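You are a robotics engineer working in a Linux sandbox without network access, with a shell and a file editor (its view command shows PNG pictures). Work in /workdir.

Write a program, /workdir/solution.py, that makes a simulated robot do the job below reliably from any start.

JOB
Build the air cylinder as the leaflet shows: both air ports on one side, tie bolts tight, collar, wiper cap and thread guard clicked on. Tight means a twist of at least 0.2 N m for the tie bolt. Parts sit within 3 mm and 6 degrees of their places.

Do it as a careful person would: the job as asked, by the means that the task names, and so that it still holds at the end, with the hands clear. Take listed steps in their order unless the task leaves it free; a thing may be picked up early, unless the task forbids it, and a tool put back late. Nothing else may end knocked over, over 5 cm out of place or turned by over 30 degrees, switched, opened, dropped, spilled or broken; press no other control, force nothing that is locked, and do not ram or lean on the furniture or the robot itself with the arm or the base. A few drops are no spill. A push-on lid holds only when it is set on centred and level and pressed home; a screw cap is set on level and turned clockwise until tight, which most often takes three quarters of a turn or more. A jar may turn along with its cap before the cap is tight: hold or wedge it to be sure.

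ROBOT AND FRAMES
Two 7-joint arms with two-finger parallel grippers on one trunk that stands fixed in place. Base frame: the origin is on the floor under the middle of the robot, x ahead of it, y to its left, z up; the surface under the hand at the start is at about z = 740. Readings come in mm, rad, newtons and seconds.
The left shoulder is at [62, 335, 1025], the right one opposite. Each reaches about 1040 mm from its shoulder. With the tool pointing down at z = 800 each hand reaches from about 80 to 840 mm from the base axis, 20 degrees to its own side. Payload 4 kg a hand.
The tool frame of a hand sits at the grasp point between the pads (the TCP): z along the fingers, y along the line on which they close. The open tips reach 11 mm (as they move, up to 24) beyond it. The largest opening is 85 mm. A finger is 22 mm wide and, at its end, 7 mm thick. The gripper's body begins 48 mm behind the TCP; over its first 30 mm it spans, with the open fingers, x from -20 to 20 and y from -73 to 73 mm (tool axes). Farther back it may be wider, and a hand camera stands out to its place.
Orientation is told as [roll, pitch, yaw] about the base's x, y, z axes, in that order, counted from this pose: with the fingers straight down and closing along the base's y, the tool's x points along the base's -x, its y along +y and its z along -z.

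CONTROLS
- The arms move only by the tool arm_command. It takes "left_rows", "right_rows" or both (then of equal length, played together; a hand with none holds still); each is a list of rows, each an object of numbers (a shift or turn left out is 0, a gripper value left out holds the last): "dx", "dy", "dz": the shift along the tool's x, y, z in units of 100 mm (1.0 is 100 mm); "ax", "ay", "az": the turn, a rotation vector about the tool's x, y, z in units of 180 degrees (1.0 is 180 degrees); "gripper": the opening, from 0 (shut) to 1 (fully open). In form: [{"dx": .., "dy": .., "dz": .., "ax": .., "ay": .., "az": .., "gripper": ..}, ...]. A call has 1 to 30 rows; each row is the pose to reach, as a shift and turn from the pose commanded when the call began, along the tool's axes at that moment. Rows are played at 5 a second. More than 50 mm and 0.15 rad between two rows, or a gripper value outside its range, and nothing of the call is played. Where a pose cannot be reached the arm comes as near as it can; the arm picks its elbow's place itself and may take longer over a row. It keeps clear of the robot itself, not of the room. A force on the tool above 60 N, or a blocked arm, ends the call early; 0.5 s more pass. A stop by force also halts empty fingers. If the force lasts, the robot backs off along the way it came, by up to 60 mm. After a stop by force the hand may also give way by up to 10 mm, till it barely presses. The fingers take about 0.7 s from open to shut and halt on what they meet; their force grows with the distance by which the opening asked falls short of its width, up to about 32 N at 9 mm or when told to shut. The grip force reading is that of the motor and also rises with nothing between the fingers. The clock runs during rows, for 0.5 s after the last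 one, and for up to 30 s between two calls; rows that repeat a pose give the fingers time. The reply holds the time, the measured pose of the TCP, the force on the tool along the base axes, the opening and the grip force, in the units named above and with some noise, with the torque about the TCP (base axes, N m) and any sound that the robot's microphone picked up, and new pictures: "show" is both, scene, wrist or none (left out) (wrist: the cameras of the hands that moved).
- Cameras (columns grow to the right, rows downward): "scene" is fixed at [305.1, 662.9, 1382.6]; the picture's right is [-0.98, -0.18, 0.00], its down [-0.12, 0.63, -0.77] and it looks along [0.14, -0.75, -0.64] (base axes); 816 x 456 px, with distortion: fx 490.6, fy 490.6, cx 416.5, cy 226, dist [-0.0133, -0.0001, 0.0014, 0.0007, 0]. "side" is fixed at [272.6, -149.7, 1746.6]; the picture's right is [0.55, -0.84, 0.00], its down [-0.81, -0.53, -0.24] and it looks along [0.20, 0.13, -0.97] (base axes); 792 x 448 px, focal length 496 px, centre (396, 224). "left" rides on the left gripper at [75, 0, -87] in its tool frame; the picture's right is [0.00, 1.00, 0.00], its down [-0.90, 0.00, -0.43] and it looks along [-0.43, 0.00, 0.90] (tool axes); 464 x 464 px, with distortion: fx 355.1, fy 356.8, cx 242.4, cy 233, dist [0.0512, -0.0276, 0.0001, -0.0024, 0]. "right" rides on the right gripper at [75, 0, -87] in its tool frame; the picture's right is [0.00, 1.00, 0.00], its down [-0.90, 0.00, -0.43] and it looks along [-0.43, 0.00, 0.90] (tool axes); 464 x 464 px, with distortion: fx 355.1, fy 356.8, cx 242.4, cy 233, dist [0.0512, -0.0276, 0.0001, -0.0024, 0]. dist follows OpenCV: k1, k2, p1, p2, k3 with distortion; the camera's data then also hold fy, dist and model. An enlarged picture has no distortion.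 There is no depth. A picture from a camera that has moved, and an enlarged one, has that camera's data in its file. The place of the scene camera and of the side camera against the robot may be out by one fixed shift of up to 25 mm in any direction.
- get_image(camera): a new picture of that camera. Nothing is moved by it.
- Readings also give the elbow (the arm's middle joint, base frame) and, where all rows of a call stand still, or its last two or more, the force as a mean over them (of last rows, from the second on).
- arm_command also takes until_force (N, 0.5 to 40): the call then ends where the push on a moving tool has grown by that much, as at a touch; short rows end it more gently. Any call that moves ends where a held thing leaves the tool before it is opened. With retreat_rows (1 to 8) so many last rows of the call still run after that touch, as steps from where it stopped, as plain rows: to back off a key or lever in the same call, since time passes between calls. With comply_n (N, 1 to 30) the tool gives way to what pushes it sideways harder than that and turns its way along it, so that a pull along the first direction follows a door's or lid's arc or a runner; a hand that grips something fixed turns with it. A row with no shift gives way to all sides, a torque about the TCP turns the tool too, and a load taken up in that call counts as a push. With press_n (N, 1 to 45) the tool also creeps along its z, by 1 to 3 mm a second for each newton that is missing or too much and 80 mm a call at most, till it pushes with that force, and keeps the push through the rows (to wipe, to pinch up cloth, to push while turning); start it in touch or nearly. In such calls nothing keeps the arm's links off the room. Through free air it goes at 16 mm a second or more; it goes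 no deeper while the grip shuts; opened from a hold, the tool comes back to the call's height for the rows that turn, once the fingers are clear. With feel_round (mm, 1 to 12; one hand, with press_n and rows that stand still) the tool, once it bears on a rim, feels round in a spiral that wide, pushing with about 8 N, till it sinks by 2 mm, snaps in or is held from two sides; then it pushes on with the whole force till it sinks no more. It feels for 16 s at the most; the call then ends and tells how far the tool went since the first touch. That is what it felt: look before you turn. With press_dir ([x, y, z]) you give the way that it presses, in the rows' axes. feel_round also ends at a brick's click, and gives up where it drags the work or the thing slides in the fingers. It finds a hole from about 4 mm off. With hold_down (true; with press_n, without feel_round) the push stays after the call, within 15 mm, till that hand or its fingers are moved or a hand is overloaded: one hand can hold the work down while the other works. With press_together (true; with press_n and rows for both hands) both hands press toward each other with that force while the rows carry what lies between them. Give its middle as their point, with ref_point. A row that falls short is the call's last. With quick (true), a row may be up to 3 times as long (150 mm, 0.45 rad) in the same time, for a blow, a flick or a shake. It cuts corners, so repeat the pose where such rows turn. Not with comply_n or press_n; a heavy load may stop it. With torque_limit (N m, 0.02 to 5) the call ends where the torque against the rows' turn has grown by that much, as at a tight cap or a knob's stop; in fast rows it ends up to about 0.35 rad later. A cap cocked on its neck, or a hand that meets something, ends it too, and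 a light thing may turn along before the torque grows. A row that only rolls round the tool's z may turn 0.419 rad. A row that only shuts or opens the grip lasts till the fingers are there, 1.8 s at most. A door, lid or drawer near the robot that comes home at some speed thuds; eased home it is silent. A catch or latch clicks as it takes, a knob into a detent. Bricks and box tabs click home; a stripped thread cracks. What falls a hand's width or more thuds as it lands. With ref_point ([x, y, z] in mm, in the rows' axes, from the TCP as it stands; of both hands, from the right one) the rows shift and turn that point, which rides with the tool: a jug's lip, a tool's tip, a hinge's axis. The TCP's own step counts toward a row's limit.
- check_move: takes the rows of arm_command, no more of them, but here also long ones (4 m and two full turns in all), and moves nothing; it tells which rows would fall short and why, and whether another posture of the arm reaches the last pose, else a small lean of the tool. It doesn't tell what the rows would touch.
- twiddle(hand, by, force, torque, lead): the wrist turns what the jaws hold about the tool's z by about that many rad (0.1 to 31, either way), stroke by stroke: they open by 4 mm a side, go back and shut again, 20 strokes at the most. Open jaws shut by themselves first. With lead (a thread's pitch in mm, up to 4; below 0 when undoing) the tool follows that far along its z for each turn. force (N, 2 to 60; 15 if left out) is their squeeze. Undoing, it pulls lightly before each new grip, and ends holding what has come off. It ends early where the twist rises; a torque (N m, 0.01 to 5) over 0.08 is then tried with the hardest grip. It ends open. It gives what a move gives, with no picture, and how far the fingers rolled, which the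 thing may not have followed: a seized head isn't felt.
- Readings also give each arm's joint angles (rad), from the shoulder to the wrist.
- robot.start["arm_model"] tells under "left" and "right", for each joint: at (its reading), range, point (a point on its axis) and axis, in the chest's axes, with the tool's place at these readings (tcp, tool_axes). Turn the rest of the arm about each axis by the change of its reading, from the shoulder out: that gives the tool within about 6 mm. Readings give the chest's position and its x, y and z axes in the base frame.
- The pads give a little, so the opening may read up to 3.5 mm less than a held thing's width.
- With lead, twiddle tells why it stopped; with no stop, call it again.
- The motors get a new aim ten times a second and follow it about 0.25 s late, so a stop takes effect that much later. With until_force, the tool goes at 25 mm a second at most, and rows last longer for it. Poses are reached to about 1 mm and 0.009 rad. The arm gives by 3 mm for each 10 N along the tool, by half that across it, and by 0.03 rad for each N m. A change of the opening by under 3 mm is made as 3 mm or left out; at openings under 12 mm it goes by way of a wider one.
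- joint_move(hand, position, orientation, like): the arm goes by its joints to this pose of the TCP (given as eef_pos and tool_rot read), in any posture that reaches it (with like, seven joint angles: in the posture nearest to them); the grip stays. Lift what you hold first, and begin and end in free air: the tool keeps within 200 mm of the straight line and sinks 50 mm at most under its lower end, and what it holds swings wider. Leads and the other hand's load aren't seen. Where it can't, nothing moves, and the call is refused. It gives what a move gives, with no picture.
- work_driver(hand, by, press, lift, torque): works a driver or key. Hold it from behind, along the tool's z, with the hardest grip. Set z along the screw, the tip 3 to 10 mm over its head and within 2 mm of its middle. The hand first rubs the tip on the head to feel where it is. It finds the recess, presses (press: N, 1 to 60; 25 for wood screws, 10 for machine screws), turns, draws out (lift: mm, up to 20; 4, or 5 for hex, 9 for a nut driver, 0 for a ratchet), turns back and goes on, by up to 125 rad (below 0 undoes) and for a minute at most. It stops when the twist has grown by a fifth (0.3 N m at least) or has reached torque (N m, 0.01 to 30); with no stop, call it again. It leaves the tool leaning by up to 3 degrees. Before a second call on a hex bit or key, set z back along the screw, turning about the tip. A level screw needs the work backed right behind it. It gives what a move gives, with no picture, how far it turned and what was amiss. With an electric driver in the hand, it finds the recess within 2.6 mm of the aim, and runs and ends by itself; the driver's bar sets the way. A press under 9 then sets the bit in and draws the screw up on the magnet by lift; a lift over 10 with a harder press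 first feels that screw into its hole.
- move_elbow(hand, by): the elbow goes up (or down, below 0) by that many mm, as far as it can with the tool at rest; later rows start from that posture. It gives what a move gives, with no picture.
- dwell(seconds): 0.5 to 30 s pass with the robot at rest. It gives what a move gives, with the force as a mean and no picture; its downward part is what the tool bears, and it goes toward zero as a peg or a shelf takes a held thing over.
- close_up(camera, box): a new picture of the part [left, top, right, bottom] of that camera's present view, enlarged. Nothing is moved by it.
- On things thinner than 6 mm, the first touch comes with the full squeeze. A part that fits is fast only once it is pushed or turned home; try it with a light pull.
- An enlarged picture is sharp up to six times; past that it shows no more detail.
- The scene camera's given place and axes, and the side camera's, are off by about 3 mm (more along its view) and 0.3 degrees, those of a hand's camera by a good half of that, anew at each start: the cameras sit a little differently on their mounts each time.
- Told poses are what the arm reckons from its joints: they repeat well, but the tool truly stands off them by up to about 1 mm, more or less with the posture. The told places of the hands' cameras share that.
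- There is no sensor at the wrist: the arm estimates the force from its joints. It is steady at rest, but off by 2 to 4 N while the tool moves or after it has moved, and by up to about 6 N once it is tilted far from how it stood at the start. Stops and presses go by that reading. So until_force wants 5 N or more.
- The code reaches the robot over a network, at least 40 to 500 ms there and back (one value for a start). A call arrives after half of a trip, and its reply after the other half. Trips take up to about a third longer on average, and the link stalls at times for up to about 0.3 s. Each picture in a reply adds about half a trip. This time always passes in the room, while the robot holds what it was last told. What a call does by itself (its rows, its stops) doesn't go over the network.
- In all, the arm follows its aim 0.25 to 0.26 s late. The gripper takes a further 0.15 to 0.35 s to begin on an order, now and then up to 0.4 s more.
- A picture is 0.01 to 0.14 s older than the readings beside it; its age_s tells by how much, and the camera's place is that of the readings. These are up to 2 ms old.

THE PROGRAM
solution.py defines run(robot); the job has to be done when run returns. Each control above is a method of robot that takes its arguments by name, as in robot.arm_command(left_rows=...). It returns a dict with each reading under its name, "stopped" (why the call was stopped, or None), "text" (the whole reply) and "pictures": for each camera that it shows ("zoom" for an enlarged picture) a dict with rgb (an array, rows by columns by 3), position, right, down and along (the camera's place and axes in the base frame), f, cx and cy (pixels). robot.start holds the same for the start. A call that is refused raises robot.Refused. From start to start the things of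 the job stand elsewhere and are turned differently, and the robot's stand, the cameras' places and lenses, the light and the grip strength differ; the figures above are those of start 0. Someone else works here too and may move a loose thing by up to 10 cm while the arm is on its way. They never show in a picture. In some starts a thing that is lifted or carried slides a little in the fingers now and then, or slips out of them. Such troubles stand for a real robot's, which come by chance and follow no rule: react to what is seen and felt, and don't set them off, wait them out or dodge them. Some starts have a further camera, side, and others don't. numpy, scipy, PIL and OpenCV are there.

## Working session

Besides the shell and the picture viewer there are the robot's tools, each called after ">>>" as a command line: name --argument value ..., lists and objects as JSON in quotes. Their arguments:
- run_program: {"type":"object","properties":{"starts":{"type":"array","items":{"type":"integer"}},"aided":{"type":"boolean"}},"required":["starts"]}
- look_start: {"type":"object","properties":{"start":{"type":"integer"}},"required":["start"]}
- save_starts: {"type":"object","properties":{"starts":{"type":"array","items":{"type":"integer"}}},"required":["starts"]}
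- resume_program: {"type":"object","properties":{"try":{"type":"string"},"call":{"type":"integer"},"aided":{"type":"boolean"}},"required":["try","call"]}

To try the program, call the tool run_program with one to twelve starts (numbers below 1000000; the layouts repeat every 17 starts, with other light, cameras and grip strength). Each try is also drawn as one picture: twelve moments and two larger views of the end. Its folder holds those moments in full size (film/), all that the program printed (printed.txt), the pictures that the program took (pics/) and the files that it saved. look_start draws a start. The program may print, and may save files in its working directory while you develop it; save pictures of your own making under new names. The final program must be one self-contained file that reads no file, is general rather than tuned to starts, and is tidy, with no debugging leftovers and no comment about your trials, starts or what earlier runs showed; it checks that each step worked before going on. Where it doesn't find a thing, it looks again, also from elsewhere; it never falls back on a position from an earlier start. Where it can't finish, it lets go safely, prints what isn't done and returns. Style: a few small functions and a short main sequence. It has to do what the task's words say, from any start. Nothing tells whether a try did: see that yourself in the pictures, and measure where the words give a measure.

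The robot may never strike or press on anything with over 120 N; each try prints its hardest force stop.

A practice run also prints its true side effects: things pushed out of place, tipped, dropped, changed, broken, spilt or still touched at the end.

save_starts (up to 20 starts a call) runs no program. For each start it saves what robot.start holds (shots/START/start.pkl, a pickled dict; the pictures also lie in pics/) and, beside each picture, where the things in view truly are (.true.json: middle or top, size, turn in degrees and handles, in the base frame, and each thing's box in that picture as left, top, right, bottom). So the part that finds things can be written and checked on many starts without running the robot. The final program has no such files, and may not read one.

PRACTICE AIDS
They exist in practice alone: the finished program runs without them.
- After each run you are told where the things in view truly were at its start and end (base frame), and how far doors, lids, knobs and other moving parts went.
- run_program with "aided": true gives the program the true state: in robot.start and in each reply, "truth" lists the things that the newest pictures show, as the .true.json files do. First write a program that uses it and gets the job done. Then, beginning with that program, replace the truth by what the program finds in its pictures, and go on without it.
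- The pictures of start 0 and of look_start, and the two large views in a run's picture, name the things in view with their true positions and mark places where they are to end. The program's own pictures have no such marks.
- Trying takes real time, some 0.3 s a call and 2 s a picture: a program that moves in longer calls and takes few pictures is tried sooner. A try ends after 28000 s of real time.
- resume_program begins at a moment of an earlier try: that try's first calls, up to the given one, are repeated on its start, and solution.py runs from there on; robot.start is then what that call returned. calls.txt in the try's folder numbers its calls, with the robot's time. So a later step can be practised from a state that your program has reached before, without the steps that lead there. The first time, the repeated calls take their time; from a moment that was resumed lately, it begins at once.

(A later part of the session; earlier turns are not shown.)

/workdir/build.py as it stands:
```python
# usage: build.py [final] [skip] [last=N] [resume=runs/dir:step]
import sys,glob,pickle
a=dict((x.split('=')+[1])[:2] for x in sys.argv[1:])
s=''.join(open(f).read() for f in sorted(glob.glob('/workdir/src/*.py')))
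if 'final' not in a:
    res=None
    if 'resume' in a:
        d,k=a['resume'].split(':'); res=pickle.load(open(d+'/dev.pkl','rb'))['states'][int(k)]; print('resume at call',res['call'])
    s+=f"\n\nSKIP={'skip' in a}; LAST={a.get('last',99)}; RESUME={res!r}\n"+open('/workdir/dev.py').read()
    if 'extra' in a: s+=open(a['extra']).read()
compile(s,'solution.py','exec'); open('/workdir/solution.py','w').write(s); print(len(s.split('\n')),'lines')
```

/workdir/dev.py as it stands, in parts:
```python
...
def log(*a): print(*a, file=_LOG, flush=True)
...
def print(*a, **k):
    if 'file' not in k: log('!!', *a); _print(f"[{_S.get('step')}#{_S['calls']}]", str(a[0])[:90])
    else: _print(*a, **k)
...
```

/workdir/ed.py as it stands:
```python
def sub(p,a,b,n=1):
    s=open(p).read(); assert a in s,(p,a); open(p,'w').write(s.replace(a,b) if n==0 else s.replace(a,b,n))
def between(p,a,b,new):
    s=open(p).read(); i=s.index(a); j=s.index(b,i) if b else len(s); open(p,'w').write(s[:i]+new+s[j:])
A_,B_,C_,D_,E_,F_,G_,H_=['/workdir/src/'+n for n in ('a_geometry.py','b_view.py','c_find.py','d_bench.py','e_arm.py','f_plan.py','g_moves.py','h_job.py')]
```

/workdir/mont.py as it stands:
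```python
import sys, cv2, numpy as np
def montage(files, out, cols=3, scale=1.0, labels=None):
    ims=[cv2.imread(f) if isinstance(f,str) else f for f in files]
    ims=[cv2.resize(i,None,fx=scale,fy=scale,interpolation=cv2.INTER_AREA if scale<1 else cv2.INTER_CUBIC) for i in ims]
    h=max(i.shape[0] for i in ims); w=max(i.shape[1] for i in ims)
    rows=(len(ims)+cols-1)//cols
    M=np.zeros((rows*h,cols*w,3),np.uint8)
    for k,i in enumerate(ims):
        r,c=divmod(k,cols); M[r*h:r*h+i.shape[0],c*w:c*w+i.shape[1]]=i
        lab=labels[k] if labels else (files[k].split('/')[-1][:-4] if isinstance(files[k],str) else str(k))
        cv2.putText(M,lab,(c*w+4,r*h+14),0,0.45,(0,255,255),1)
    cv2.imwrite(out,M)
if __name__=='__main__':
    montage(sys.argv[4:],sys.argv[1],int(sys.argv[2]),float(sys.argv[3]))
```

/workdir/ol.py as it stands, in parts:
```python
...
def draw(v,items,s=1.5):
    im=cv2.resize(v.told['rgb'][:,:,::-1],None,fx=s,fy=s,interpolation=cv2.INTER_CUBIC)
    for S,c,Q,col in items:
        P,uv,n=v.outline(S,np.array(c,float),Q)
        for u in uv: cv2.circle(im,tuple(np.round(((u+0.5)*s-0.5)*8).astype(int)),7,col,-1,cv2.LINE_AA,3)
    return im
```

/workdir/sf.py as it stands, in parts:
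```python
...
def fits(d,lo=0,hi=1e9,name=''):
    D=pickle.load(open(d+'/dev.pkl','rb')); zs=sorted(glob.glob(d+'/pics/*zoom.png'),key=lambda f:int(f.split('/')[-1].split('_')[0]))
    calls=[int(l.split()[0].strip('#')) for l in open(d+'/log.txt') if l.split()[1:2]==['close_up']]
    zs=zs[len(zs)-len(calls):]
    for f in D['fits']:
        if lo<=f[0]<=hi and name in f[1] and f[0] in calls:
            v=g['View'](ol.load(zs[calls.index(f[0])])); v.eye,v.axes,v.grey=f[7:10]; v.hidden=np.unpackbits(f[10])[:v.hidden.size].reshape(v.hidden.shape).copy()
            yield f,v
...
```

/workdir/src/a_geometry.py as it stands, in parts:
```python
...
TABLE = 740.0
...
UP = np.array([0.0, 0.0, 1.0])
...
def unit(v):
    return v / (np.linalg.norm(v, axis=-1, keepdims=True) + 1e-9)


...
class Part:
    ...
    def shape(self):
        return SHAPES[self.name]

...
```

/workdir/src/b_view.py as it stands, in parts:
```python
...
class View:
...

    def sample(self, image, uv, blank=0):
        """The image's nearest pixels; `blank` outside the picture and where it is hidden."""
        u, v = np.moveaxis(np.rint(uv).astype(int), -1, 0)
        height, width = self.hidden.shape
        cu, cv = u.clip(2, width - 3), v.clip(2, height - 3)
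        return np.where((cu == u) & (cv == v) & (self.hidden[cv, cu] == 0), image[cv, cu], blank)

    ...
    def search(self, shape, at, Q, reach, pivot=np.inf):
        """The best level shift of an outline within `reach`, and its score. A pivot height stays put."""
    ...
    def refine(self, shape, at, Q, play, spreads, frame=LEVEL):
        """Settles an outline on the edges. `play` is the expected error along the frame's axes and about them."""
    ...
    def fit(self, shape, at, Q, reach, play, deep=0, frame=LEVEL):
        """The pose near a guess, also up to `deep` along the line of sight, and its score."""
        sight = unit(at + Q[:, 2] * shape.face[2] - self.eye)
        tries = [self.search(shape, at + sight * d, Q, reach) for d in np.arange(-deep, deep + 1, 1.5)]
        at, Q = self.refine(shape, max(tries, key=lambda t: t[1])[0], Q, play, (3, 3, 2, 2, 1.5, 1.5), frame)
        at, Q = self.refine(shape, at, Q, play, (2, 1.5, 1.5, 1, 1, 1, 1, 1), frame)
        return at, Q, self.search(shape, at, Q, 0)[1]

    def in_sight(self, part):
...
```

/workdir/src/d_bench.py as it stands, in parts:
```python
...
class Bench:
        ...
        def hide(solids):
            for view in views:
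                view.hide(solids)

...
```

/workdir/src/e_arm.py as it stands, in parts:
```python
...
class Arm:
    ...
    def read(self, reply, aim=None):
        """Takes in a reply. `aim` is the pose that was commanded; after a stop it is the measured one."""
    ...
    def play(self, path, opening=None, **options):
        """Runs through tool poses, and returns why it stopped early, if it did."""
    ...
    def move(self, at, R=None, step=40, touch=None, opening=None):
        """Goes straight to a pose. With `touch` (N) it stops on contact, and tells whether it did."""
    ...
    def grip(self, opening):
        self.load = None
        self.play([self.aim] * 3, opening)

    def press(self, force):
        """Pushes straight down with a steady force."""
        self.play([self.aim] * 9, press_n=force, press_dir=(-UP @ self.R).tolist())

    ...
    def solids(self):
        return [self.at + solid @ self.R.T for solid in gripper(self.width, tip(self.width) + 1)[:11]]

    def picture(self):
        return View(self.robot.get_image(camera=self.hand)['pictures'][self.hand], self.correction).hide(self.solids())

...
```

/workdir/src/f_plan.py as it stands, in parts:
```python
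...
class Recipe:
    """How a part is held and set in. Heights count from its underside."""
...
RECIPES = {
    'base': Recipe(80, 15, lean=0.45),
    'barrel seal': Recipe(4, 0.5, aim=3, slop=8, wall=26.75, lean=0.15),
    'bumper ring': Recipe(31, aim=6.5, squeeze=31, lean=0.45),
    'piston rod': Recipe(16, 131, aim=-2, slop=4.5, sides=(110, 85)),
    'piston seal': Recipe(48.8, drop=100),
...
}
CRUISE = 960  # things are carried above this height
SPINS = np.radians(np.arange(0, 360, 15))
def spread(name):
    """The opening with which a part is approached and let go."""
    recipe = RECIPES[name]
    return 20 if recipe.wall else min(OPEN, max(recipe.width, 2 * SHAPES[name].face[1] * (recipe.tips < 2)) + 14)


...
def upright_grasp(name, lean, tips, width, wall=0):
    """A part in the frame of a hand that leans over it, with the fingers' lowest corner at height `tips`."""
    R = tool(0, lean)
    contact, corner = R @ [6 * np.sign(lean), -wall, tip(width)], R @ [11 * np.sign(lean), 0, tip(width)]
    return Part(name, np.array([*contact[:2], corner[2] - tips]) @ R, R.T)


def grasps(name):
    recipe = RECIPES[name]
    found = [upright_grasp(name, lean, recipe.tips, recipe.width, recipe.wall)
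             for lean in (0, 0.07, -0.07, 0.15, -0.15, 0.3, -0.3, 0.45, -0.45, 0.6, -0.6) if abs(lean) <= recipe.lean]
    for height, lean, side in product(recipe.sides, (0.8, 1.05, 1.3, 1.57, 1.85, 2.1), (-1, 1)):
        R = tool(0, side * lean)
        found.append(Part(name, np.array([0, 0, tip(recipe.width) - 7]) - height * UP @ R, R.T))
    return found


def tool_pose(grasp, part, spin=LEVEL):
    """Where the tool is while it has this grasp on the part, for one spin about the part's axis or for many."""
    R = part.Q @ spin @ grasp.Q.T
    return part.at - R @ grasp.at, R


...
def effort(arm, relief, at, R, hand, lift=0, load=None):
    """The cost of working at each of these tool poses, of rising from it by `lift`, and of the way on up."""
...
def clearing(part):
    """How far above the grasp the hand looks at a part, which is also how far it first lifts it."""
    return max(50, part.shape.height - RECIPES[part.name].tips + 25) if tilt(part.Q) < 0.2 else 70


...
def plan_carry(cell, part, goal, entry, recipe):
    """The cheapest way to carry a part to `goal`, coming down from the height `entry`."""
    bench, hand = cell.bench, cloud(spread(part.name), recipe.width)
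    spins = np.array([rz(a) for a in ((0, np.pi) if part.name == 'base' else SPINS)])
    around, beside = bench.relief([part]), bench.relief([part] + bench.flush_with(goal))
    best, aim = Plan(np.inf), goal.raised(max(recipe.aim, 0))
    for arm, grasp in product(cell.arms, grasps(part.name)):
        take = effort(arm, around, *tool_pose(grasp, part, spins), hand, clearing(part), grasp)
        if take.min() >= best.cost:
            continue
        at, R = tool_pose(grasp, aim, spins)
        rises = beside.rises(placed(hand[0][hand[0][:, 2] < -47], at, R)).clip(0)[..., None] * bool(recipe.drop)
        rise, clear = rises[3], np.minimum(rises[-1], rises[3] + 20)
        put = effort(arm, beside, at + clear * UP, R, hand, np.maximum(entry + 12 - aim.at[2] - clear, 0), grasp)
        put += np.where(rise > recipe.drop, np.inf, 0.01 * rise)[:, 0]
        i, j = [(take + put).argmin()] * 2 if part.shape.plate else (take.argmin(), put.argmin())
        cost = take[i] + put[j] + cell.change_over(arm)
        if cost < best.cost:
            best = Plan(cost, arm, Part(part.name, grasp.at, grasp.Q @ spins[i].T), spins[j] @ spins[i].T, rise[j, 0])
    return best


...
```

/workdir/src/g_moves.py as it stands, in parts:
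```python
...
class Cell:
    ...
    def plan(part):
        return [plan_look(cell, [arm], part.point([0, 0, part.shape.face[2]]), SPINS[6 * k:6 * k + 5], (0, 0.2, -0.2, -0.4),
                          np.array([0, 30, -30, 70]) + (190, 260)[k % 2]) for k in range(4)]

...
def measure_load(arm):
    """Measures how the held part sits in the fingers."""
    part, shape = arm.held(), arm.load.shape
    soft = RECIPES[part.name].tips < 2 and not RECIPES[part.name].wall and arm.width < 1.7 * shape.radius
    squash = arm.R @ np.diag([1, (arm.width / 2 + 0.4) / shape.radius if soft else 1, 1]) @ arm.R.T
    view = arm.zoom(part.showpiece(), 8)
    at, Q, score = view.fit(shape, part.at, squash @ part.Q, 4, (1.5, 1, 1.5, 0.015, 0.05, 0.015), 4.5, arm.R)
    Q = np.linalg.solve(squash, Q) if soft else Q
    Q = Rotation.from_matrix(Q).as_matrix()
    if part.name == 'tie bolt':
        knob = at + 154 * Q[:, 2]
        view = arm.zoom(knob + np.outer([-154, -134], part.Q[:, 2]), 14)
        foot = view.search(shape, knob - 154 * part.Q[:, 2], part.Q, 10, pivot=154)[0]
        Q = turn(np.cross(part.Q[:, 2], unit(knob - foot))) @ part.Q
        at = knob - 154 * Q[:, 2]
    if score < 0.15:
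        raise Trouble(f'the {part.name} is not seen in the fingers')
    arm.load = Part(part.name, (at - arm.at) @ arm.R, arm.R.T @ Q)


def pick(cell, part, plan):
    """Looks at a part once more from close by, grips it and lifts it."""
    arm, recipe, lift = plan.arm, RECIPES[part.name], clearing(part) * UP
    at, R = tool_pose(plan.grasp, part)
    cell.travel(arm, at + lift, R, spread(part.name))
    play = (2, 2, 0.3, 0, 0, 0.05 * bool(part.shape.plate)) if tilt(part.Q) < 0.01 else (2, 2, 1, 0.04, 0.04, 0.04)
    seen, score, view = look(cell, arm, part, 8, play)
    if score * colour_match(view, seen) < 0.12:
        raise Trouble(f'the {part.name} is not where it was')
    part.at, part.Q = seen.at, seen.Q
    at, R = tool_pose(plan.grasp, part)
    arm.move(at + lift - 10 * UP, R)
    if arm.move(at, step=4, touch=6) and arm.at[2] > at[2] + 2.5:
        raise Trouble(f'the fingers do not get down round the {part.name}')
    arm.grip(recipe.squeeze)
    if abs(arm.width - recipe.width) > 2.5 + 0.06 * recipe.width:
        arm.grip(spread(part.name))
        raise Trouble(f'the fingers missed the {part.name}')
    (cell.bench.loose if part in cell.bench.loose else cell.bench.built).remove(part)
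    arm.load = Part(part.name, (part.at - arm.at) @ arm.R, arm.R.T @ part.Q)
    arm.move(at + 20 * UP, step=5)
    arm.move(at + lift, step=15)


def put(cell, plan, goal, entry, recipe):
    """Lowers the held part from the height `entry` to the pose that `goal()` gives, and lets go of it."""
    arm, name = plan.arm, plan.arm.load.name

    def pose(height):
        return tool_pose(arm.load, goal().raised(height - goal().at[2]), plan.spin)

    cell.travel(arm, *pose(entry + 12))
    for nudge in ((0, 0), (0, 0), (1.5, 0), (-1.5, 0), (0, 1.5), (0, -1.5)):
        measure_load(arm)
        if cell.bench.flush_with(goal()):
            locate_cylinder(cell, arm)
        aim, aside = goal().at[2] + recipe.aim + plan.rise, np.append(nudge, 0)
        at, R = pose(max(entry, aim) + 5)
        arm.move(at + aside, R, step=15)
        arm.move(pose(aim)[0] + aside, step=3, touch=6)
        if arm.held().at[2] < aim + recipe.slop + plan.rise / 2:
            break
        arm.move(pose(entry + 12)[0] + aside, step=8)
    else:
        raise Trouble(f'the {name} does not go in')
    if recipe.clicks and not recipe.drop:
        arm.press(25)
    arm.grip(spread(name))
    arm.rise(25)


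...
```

View /workdir/m1.png

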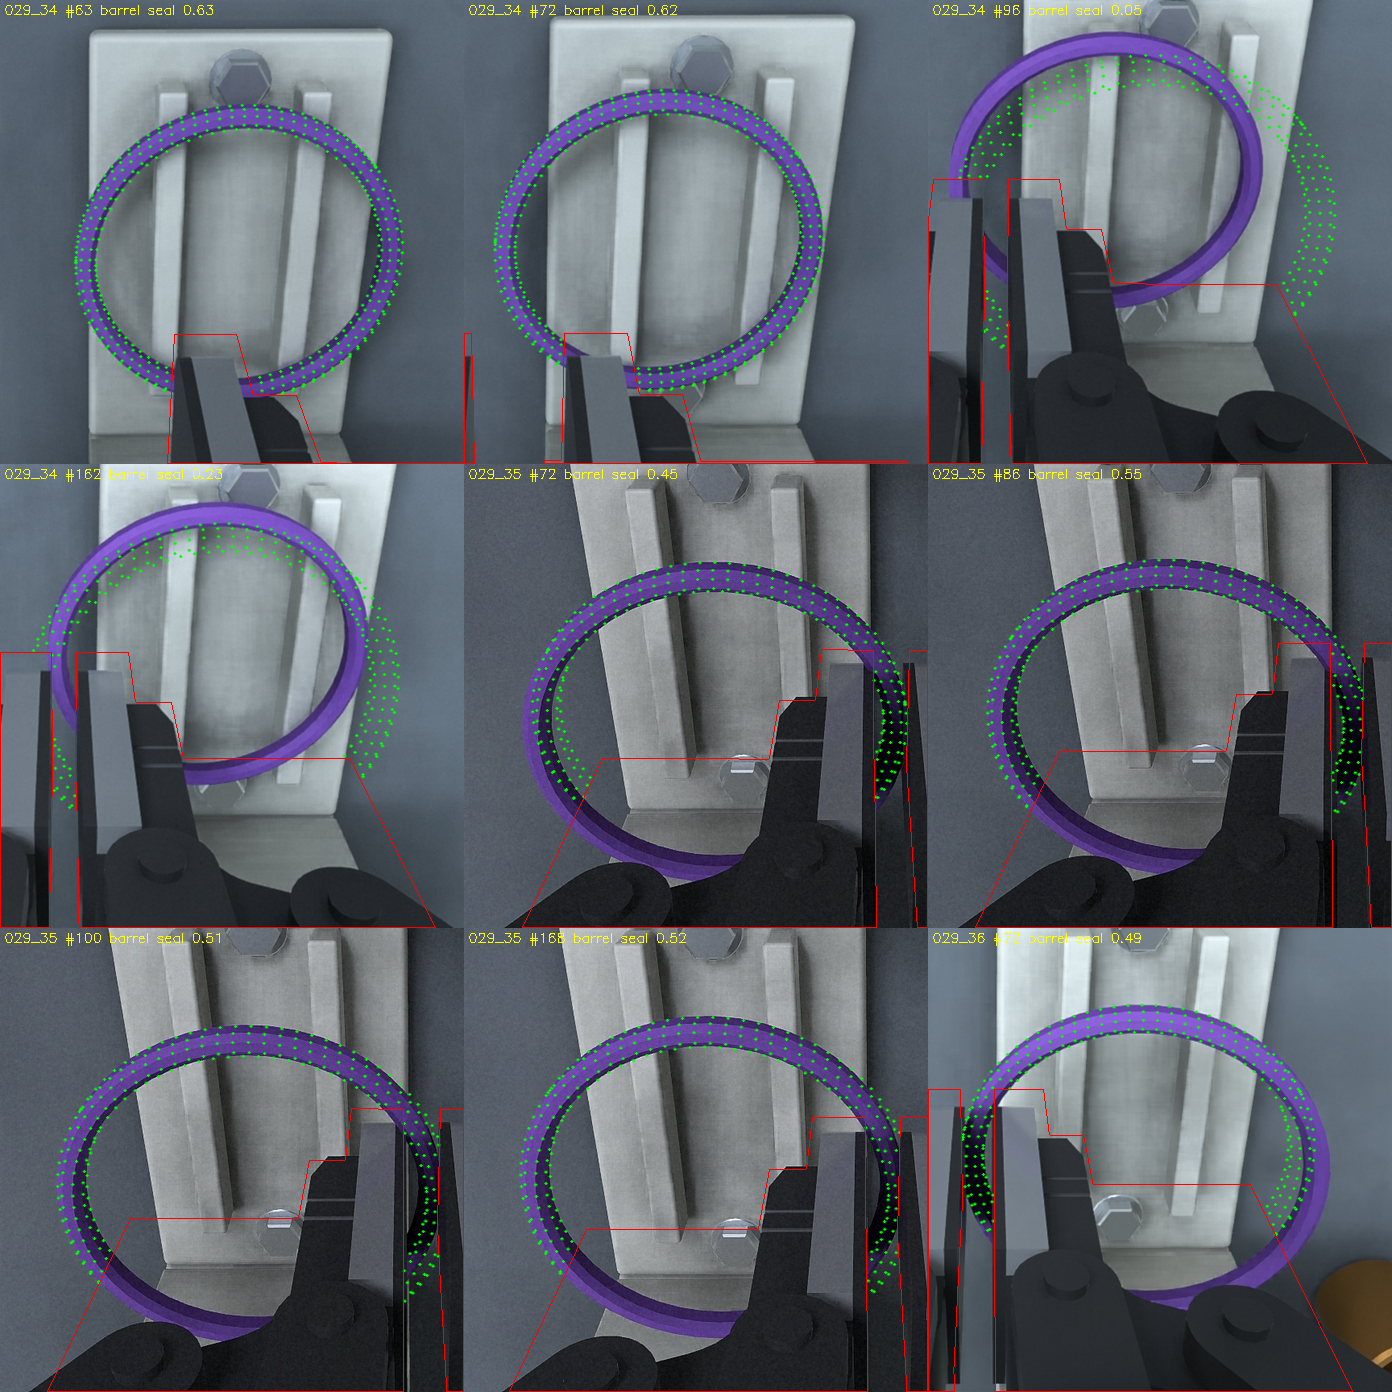

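```bash
cd /workdir && python3 - <<'E'
from ed import *
sub(B_,'''        sight = unit(at + Q[:, 2] * shape.face[2] - self.eye)
        tries = [self.search(shape, at + sight * d, Q, reach) for d in np.arange(-deep, deep + 1, 1.5)]
        at, Q = self.refine(shape, max(tries, key=lambda t: t[1])[0], Q, play, (3, 3, 2, 2, 1.5, 1.5), frame)
        at, Q = self.refine(shape, at, Q, play, (2, 1.5, 1.5, 1, 1, 1, 1, 1), frame)
        return at, Q, self.search(shape, at, Q, 0)[1]
''','''        sight, fits = unit(at + Q[:, 2] * shape.face[2] - self.eye), []
        for d in np.arange(-deep, deep + 1, 1.5):
            pose = self.search(shape, at + sight * d, Q, reach)[0], Q
            for spreads in ((6, 5, 4, 3, 3, 2), (2, 2, 1.5, 1.5, 1, 1, 1)):
                pose = self.refine(shape, *pose, play, spreads, frame)
            fits.append((*pose, self.search(shape, *pose, 0)[1]))
        return max(fits, key=lambda t: t[2])
''')
sub(B_,'''    def sample(self, image''','''    def hide_hand(self, solids):
        """Hides the pads, and what is black where the rest of the hand may be."""
        light = np.log(self.soft + 10).max(2) - self.grey.max()
        self.hide(solids[4:]).hidden &= cv2.dilate((light < -0.55).astype(np.uint8), np.ones((9, 9)))
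        return self.hide(solids[:4])

    def sample(self, image''')
sub(E_,'.hide(self.solids())','.hide_hand(self.solids())',0)
E
cat > t7.py <<'E'
import sf,ol,glob,time,re,numpy as np,cv2
from mont import montage
from scipy.spatial.transform import Rotation
g=sf.g; ims=[];labs=[]
for d in sorted(glob.glob('runs/029_*')):
    L=open(d+'/log.txt').read().split('\n')
    for f,v in sf.fits(d,name='barrel seal'):
        i=[k for k,l in enumerate(L) if l.startswith(f'  #{f[0]} ')][0]
        if 'measure_load' not in L[i-1]: continue
        m=re.search(r'p\[(.*?)\].* w([\d.]+)',L[i-2]); at=np.array(eval(m[1])); w=float(m[2])
        R=v.axes@g['OPTICS']; R=Rotation.from_matrix(R).as_matrix()
        v.hidden[:]=0; v.hide_hand([at+s@R.T for s in g['gripper'](w,g['tip'](w)+1)[:11]])
        t=time.time(); a,Q,s=v.fit(g['SHAPES'][f[1]],f[2],f[3],12,(1.5,1,1.5,.03,.05,.015),3,R)
        print(d[-2:],f[0],w,'old',(f[4]-f[2])@R,round(f[6],2),'new',(a-f[2])@R,np.degrees([-Q[1,2],Q[0,2]]),round(s,2),f'{time.time()-t:.1f}s')
        if abs(s-f[6])>0.06 or s<0.5:
            im=ol.draw(v,[(g['SHAPES'][f[1]],a,Q,(0,255,0))],1.0); cv2.drawContours(im,cv2.findContours(v.hidden,cv2.RETR_LIST,cv2.CHAIN_APPROX_SIMPLE)[0],-1,(0,0,255),1); ims.append(im); labs.append(f'{d[-2:]} {f[0]} {s:.2f}')
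montage(ims[:12],'m1.png',4,0.8,labs)
E
python3 t7.py
```

```text
34 81 5.7 old [-0.82 -1.15  0.65] 0.6 new [-0.79 -1.17  0.56] [ 0.06 -0.19] 0.61 0.4s
34 96 3.9 old [ 6.89 -5.36 -4.46] 0.05 new [ 4.13 -8.35  7.66] [-13.08   4.12] 0.38 0.4s
34 108 5.7 old [-0.48 -1.54  0.25] 0.6 new [-0.44 -1.56  0.18] [ 0.17 -1.15] 0.6 0.3s
34 122 5.7 old [-0.77 -0.93 -0.16] 0.59 new [-0.77 -0.94 -0.23] [ 0.21 -0.88] 0.58 0.4s
34 136 5.7 old [-0.4  -1.55  0.2 ] 0.6 new [-0.39 -1.56  0.14] [ 0.17 -0.22] 0.59 0.3s
34 150 5.2 old [-0.41 -1.25 -1.15] 0.61 new [-0.45 -1.22 -1.1 ] [ 0.21 -2.11] 0.6 0.3s
34 162 3.9 old [ 4.37 -4.48 -1.04] 0.23 new [ 5.45 -5.64  6.14] [-1.42  8.53] 0.41 0.3s
34 174 2.1 old [ 1.73 -3.28  3.27] 0.31 new [ 4.65 -4.92  3.77] [-6.38 10.49] 0.44 0.3s
34 186 3.9 old [ 4.17 -4.84 -1.71] 0.27 new [ 5.5  -6.59  4.97] [-0.45  9.2 ] 0.43 0.3s
34 198 3.6 old [ 5.87 -3.84 -3.91] 0.24 new [ 8.08 -7.21  2.22] [2.93 7.6 ] 0.39 0.3s
35 72 5.6 old [-0.83  1.04  1.91] 0.45 new [-0.56  1.   -1.33] [0.36 5.46] 0.57 0.3s
35 86 5.2 old [-0.88  1.12 -0.55] 0.55 new [-0.84  1.11 -0.53] [0.46 1.19] 0.56 0.3s
35 100 5.6 old [ 0.81  2.45 -4.19] 0.51 new [-0.5   1.25 -1.12] [0.71 4.59] 0.58 0.3s
35 114 5.6 old [-0.63  1.78 -0.65] 0.56 new [-0.59  1.77 -0.61] [0.36 2.57] 0.59 0.3s
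35 128 5.6 old [-0.52  1.04 -0.27] 0.51 new [-0.68  0.98 -1.43] [0.29 3.64] 0.58 0.4s
35 142 5.2 old [-0.52  0.89 -0.33] 0.58 new [-0.49  0.88 -0.32] [0.26 0.9 ] 0.59 0.3s
35 156 5.2 old [-0.54  1.08 -0.84] 0.55 new [-0.55  1.07 -0.82] [0.08 0.69] 0.55 0.3s
35 168 5.2 old [ 1.27  2.23 -4.16] 0.52 new [-0.09  0.99 -0.71] [0.35 2.94] 0.61 0.4s
35 181 2.0 old [ 2.07 -4.3   0.64] -0.03 new [  5.78 -12.21   4.41] [-0.83  1.61] 0.03 0.4s
36 72 5.5 old [-1.02 -1.04  3.18] 0.49 new [ 0.12 -0.89 -1.84] [ 0.42 -9.13] 0.6 0.3s
36 86 5.5 old [-0.53 -0.94  0.49] 0.59 new [-0.5  -0.96  0.39] [0.14 0.16] 0.59 0.3s
36 100 5.5 old [-0.61 -0.7   0.28] 0.59 new [-0.59 -0.71  0.2 ] [ 0.14 -1.61] 0.58 0.3s
36 114 5.5 old [-1.39 -0.23  0.29] 0.6 new [-1.35 -0.25  0.19] [ 0.22 -0.7 ] 0.6 0.3s
36 128 5.5 old [-1.62 -1.02  1.72] 0.49 new [-1.04 -0.77 -1.54] [ 0.79 -4.36] 0.58 0.3s
36 142 5.5 old [-0.77 -1.01  0.36] 0.59 new [-0.74 -1.02  0.3 ] [-0.14 -1.5 ] 0.59 0.3s
36 156 5.2 old [-0.22 -0.88  0.05] 0.58 new [-0.22 -0.89 -0.01] [ 0.25 -2.26] 0.58 0.3s
36 168 4.0 old [ 2.6  -4.18  0.7 ] 0.24 new [ 5.76 -5.53  4.8 ] [0.84 8.55] 0.44 0.4s
36 180 4.0 old [ 2.12 -4.18  2.67] 0.26 new [ 5.25 -6.36  4.4 ] [0.04 9.24] 0.45 0.4s
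36 192 4.0 old [ 1.93 -4.13  2.96] 0.27 new [ 2.93 -4.23  7.17] [-6.58  9.93] 0.46 0.3s
36 204 3.6 old [ 3.02 -4.23  0.37] 0.28 new [ 4.95 -4.91  2.1 ] [-5.65 10.79] 0.41 0.3s
37 72 5.1 old [ 0.84  0.   -0.33] 0.55 new [ 0.89 -0.   -0.36] [ 0.62 -1.48] 0.54 0.3s
37 86 5.1 old [ 0.74  0.06 -0.49] 0.58 new [ 0.78  0.05 -0.52] [ 0.63 -0.69] 0.57 0.3s
37 100 5.7 old [ 1.19 -0.3  -0.5 ] 0.59 new [ 1.25 -0.3  -0.49] [ 0.59 -1.51] 0.58 0.3s
37 114 5.7 old [ 0.65 -0.08 -0.13] 0.58 new [ 0.68 -0.08 -0.13] [ 0.4 -1. ] 0.58 0.4s
37 128 5.1 old [ 1.61 -0.44 -0.33] 0.57 new [ 1.64 -0.43 -0.3 ] [-0.08 -1.37] 0.57 0.3s
37 142 5.7 old [ 0.4  -0.59 -0.1 ] 0.58 new [ 0.45 -0.6  -0.13] [ 0.56 -1.15] 0.58 0.3s
37 156 5.1 old [ 0.91 -0.81 -0.32] 0.58 new [ 0.93 -0.81 -0.35] [ 0.34 -1.12] 0.58 0.3s
37 168 5.7 old [-0.05 -1.13  1.31] 0.5 new [ 0.39 -0.88 -1.84] [ 0.52 -4.23] 0.59 0.3s
37 180 5.1 old [ 0.98 -1.01 -0.72] 0.52 new [ 0.78 -0.94 -1.51] [ 0.46 -4.57] 0.57 0.3s
37 192 5.1 old [ 0.08 -0.74 -0.2 ] 0.59 new [ 0.09 -0.74 -0.24] [ 0.33 -0.8 ] 0.58 0.3s
37 204 5.7 old [ 0.07 -1.67  1.61] 0.47 new [ 0.6  -1.44 -1.63] [ 0.52 -4.49] 0.56 0.3s
```

View /workdir/m1.png

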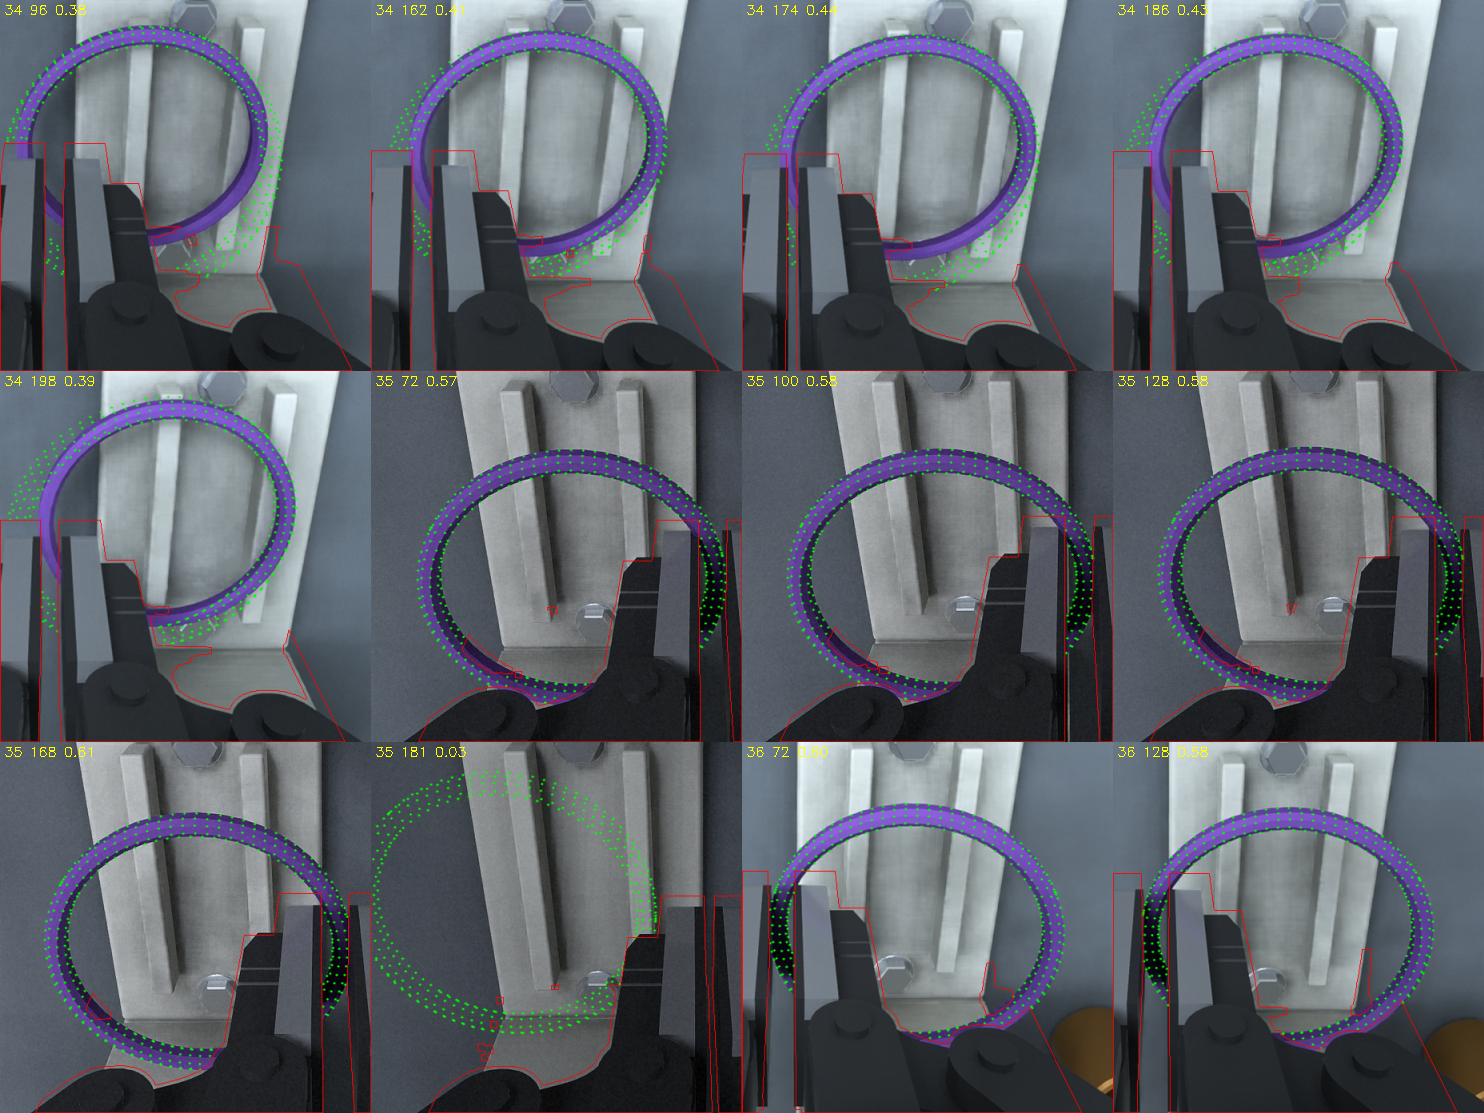

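```bash
cd /workdir && python3 - <<'E'
from ed import *
sub(F_,"Recipe(4, 0.5, aim=3, slop=8, wall=26.75, lean=0.15)","Recipe(5.4, 0.7, aim=3, slop=9, squeeze=3, wall=25.6, lean=0.15)")
sub(F_,"return 20 if recipe.wall","return 24 if recipe.wall")
sub(F_,'''    found = [upright_grasp(name, lean, recipe.tips, recipe.width, recipe.wall)
             for lean in''','''    found = [upright_grasp(name, lean, recipe.tips, recipe.width, wall) for wall in {recipe.wall, -recipe.wall}
             for lean in''')
sub(F_,'''        take = effort(arm, around, *tool_pose(grasp, part, spins), hand, clearing(part), grasp)
''','''        at, R = tool_pose(grasp, part, spins)
        take = effort(arm, around, at, R, hand, clearing(part), grasp)
        if recipe.wall and part.at[2] > TABLE + 5:
            take += 30 * abs(R[..., 1] @ bench.rack[1][:, 1])
''')
sub(F_,"CRUISE = 960 ","SLACK = 12    # the opening at which the wall of a ring is loose between the fingers\nCRUISE = 960 ")
sub(G_,'''    part.at, part.Q = seen.at, seen.Q
    at, R = tool_pose(plan.grasp, part)
''','''    part.at, part.Q = seen.at, seen.Q
    if recipe.wall:
        part.at = part.at + 5 * unit((at - part.at) * [1, 1, 0])  # pulled aside, so that the inner finger gets past the rail
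    at, R = tool_pose(plan.grasp, part)
''')
sub(G_,'''    arm.grip(recipe.squeeze)
''','''    if recipe.wall:
        arm.grip(SLACK)
        arm.move(at - 3.2 * UP, step=1.5, touch=6)
    arm.grip(recipe.squeeze)
''')
sub(G_,'''        arm.press(25)
    arm.grip(spread(name))
''','''        arm.press(25)
    arm.grip(SLACK if recipe.wall else spread(name))
''')
sub(G_,"(1.5, 1, 1.5, 0.015, 0.05, 0.015), 4.5, arm.R)","(1.5, 1, 1.5, 0.05 if RECIPES[part.name].wall else 0.015, 0.05, 0.015), 4.5, arm.R)")
sub(E_,"self.play([self.aim] * 3, opening)","self.play([self.aim] * 4, opening)")
E
python3 build.py last=5
```

```text
1477 lines
```

>>> run_program --starts '[34,35,36,37]'

```text
start 34: the program ran to its end; ended at 600 s after 256 calls; force stops 0; side effects: none; picture: runs/030_start34/film.png
truly, at the start (base frame, mm): cylinder base middle [439.0, 129.0, 762.0], turned -89.0 degrees; barrel seal middle [565.0, -40.0, 755.0], turned -90.0 degrees; bumper ring middle [342.0, 76.0, 744.0], turned -72.0 degrees; piston rod middle [309.0, -172.0, 828.0], turned -171.0 degrees; piston seal middle [372.0, -254.0, 744.0], turned -135.0 degrees; guide ring middle [477.0, -140.0, 745.0], turned -15.0 degrees; magnet ring middle [317.0, 264.0, 744.0], turned 68.0 degrees; piston seal middle [393.0, -172.0, 744.0], turned 82.0 degrees; piston disc middle [365.0, -69.0, 744.0], turned -164.0 degrees; cylinder barrel middle [508.0, 306.0, 788.0], turned 102.0 degrees; stepped seal middle [560.0, 150.0, 745.0], turned 162.0 degrees; cylinder head middle [414.0, -362.0, 759.0], turned 96.0 degrees; guide bush middle [652.0, -257.0, 753.0], turned 63.0 degrees; tie bolt middle [566.0, -111.0, 826.0], turned -90.0 degrees; tie bolt middle [566.0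, -167.0, 826.0], turned -90.0 degrees; tie bolt middle [566.0, -223.0, 826.0], turned -90.0 degrees
truly, at the end (base frame, mm): cylinder base middle [439.0, 131.0, 762.0], turned -90.0 degrees; barrel seal middle [438.0, 124.0, 780.0], turned 92.0 degrees; bumper ring middle [342.0, 76.0, 744.0], turned -72.0 degrees; piston rod middle [309.0, -172.0, 828.0], turned -171.0 degrees; piston seal middle [372.0, -254.0, 744.0], turned -135.0 degrees; guide ring middle [477.0, -140.0, 745.0], turned -15.0 degrees; magnet ring middle [317.0, 264.0, 744.0], turned 68.0 degrees; piston seal middle [393.0, -172.0, 744.0], turned 82.0 degrees; piston disc middle [365.0, -69.0, 744.0], turned -164.0 degrees; cylinder barrel middle [508.0, 306.0, 788.0], turned 102.0 degrees; stepped seal middle [560.0, 150.0, 745.0], turned 162.0 degrees; cylinder head middle [414.0, -362.0, 759.0], turned 96.0 degrees; guide bush middle [652.0, -257.0, 753.0], turned 63.0 degrees; tie bolt middle [566.0, -111.0, 826.0], turned -90.0 degrees; tie bolt middle [566.0, -167.0, 826.0], turned -90.0 degrees; tie bolt middle [566.0, -223.0, 826.0], turned -90.0 degrees
[1#67] Trouble: the fingers missed the barrel seal
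[1#120] Trouble: the barrel seal is not seen on the cylinder
[1#147] Trouble: the barrel seal is not found
[1#199] Trouble: the barrel seal is not seen on the cylinder
[1#226] Trouble: the barrel seal is not found
[1#253] Trouble: the barrel seal is not found
[1#253] Not done: mount the barrel seal; mount the bumper ring; mount the piston rod; mount the pi
t 600.2 real 342 calls 256

start 35: the program ran to its end; ended at 482 s after 187 calls; force stops 0; side effects: none; picture: runs/030_start35/film.png
truly, at the start (base frame, mm): cylinder base middle [443.0, 56.0, 762.0], turned -93.0 degrees; barrel seal middle [565.0, -40.0, 755.0], turned -90.0 degrees; bumper ring middle [445.0, 288.0, 744.0], turned -57.0 degrees; piston rod middle [734.0, -277.0, 828.0], turned 149.0 degrees; piston seal middle [304.0, -208.0, 744.0], turned -150.0 degrees; guide ring middle [454.0, -122.0, 745.0], turned -133.0 degrees; magnet ring middle [427.0, 171.0, 744.0], turned 165.0 degrees; piston seal middle [316.0, -46.0, 744.0], turned 158.0 degrees; piston disc middle [347.0, 59.0, 744.0], turned -172.0 degrees; cylinder barrel middle [588.0, 57.0, 788.0], turned -100.0 degrees; stepped seal middle [585.0, 157.0, 745.0], turned -107.0 degrees; cylinder head middle [421.0, -221.0, 759.0], turned -81.0 degrees; guide bush middle [489.0, -336.0, 753.0], turned -67.0 degrees; tie bolt middle [566.0, -111.0, 826.0], turned -90.0 degrees; tie bolt middle [566.0, -167.0, 826.0], turned -90.0 degrees; tie bolt middle [566.0, -223.0, 826.0], turned -90.0 degrees
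truly, at the end (base frame, mm): cylinder base middle [443.0, 56.0, 762.0], turned -93.0 degrees; barrel seal middle [451.0, 56.0, 776.0], turned 177.0 degrees; bumper ring middle [451.0, 55.0, 784.0], turned -59.0 degrees; piston rod middle [451.0, 56.0, 852.0], turned 162.0 degrees; piston seal middle [304.0, -208.0, 744.0], turned -150.0 degrees; guide ring middle [451.0, 56.0, 808.0], turned -43.0 degrees; magnet ring middle [427.0, 171.0, 744.0], turned 165.0 degrees; piston seal middle [451.0, 56.0, 798.0], turned 118.0 degrees; piston disc middle [347.0, 59.0, 744.0], turned -172.0 degrees; cylinder barrel middle [588.0, 57.0, 788.0], turned -100.0 degrees; stepped seal middle [585.0, 157.0, 745.0], turned -107.0 degrees; cylinder head middle [421.0, -221.0, 759.0], turned -81.0 degrees; guide bush middle [489.0, -336.0, 753.0], turned -67.0 degrees; tie bolt middle [566.0, -111.0, 826.0], turned -90.0 degrees; tie bolt middle [566.0, -167.0, 826.0], turned -90.0 degrees; tie bolt middle [566.0, -223.0, 826.0], turned -90.0 degrees
[6#184] Not done: mount the magnet ring; mount the piston seal; mount the piston disc; mount the c
t 481.7 real 286 calls 187

start 36: the program ran to its end; ended at 847 s after 394 calls; force stops 0; side effects: none; picture: runs/030_start36/film.png
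truly, at the start (base frame, mm): cylinder base middle [531.0, 83.0, 762.0], turned -109.0 degrees; barrel seal middle [665.0, -40.0, 755.0], turned -90.0 degrees; bumper ring middle [424.0, 78.0, 744.0], turned -5.0 degrees; piston rod middle [862.0, -194.0, 828.0], turned -151.0 degrees; piston seal middle [414.0, 154.0, 744.0], turned 84.0 degrees; guide ring middle [428.0, -404.0, 745.0], turned -128.0 degrees; magnet ring middle [645.0, 109.0, 744.0], turned 115.0 degrees; piston seal middle [507.0, -51.0, 744.0], turned -41.0 degrees; piston disc middle [500.0, -147.0, 744.0], turned -54.0 degrees; cylinder barrel middle [631.0, 280.0, 788.0], turned 140.0 degrees; stepped seal middle [459.0, 284.0, 745.0], turned -76.0 degrees; cylinder head middle [509.0, -296.0, 759.0], turned -4.0 degrees; guide bush middle [726.0, -103.0, 753.0], turned 1.0 degrees; tie bolt middle [666.0, -111.0, 826.0], turned -90.0 degrees; tie bolt middle [666.0, -167.0, 826.0], turned -90.0 degrees; tie bolt middle [666.0, -223.0, 826.0], turned -90.0 degrees
truly, at the end (base frame, mm): cylinder base middle [531.0, 83.0, 762.0], turned -109.0 degrees; barrel seal middle [538.0, 81.0, 776.0], turned -141.0 degrees; bumper ring middle [539.0, 81.0, 784.0], turned 37.0 degrees; piston rod middle [539.0, 81.0, 852.0], turned -80.0 degrees; piston seal middle [538.0, 81.0, 807.0], turned 99.0 degrees; guide ring middle [538.0, 81.0, 817.0], turned -13.0 degrees; magnet ring middle [645.0, 109.0, 744.0], turned 115.0 degrees; piston seal middle [539.0, 81.0, 798.0], turned 31.0 degrees; piston disc middle [500.0, -147.0, 744.0], turned -54.0 degrees; cylinder barrel middle [631.0, 280.0, 788.0], turned 140.0 degrees; stepped seal middle [459.0, 284.0, 745.0], turned -76.0 degrees; cylinder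 head middle [509.0, -296.0, 759.0], turned -4.0 degrees; guide bush middle [726.0, -103.0, 753.0], turned 1.0 degrees; tie bolt middle [666.0, -111.0, 826.0], turned -90.0 degrees; tie bolt middle [666.0, -167.0, 826.0], turned -90.0 degrees; tie bolt middle [666.0, -223.0, 826.0], turned -90.0 degrees
[1#82] Trouble: the barrel seal is not seen on the cylinder
[3#202] Trouble: the piston rod does not go in
[4#283] Trouble: the piston seal is not seen on the cylinder
[5#370] Trouble: the right hand falls short of its goal
[5#374] Trouble: the right hand falls short of its goal
[5#378] Trouble: the right hand falls short of its goal
[5#382] Trouble: the right hand falls short of its goal
[5#386] Trouble: the right hand falls short of its goal
[5#390] Trouble: the right hand falls short of its goal
[5#390] Not done: mount the guide ring; mount the magnet ring; mount the piston seal; mount the pi
[5#394] The hands could not be parked: the right hand falls short of its goal
t 847.3 real 475 calls 394

start 37: the program ran to its end; ended at 413 s after 175 calls; force stops 0; side effects: none; picture: runs/030_start37/film.png
truly, at the start (base frame, mm): cylinder base middle [509.0, 16.0, 762.0], turned -95.0 degrees; barrel seal middle [665.0, -140.0, 755.0], turned -90.0 degrees; bumper ring middle [592.0, 229.0, 744.0], turned 113.0 degrees; piston rod middle [497.0, -223.0, 828.0], turned -165.0 degrees; piston seal middle [465.0, -128.0, 744.0], turned -31.0 degrees; guide ring middle [515.0, -511.0, 745.0], turned -19.0 degrees; magnet ring middle [478.0, 186.0, 744.0], turned -40.0 degrees; piston seal middle [451.0, -416.0, 744.0], turned 68.0 degrees; piston disc middle [715.0, -45.0, 744.0], turned 91.0 degrees; cylinder barrel middle [403.0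, 89.0, 788.0], turned 1.0 degrees; stepped seal middle [621.0, 69.0, 745.0], turned -179.0 degrees; cylinder head middle [801.0, -452.0, 759.0], turned -57.0 degrees; guide bush middle [604.0, -171.0, 753.0], turned -90.0 degrees; tie bolt middle [666.0, -211.0, 826.0], turned -90.0 degrees; tie bolt middle [666.0, -267.0, 826.0], turned -90.0 degrees; tie bolt middle [666.0, -323.0, 826.0], turned -90.0 degrees
truly, at the end (base frame, mm): cylinder base middle [509.0, 16.0, 762.0], turned -95.0 degrees; barrel seal middle [517.0, 15.0, 776.0], turned 164.0 degrees; bumper ring middle [592.0, 229.0, 744.0], turned 113.0 degrees; piston rod middle [497.0, -223.0, 828.0], turned -165.0 degrees; piston seal middle [465.0, -128.0, 744.0], turned -31.0 degrees; guide ring middle [515.0, -511.0, 745.0], turned -19.0 degrees; magnet ring middle [478.0, 186.0, 744.0], turned -40.0 degrees; piston seal middle [451.0, -416.0, 744.0], turned 68.0 degrees; piston disc middle [715.0, -45.0, 744.0], turned 91.0 degrees; cylinder barrel middle [403.0, 89.0, 788.0], turned 1.0 degrees; stepped seal middle [621.0, 69.0, 745.0], turned -179.0 degrees; cylinder head middle [801.0, -452.0, 759.0], turned -57.0 degrees; guide bush middle [604.0, -171.0, 753.0], turned -90.0 degrees; tie bolt middle [666.0, -211.0, 826.0], turned -90.0 degrees; tie bolt middle [666.0, -267.0, 826.0], turned -90.0 degrees; tie bolt middle [666.0, -323.0, 826.0], turned -90.0 degrees
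[0#1] Trouble: stopped (right hand): the arm was blocked (upper arm on something outside); the c
[1#75] Trouble: the barrel seal is not seen in the fingers
[1#155] Trouble: the right hand falls short of its goal
[1#159] Trouble: the right hand falls short of its goal
[1#163] Trouble: the right hand falls short of its goal
[1#167] Trouble: the right hand falls short of its goal
[1#171] Trouble: the right hand falls short of its goal
[1#171] Not done: mount the barrel seal; mount the bumper ring; mount the piston rod; mount the pi
[1#175] The hands could not be parked: the right hand falls short of its goal
t 412.7 real 239 calls 175
```

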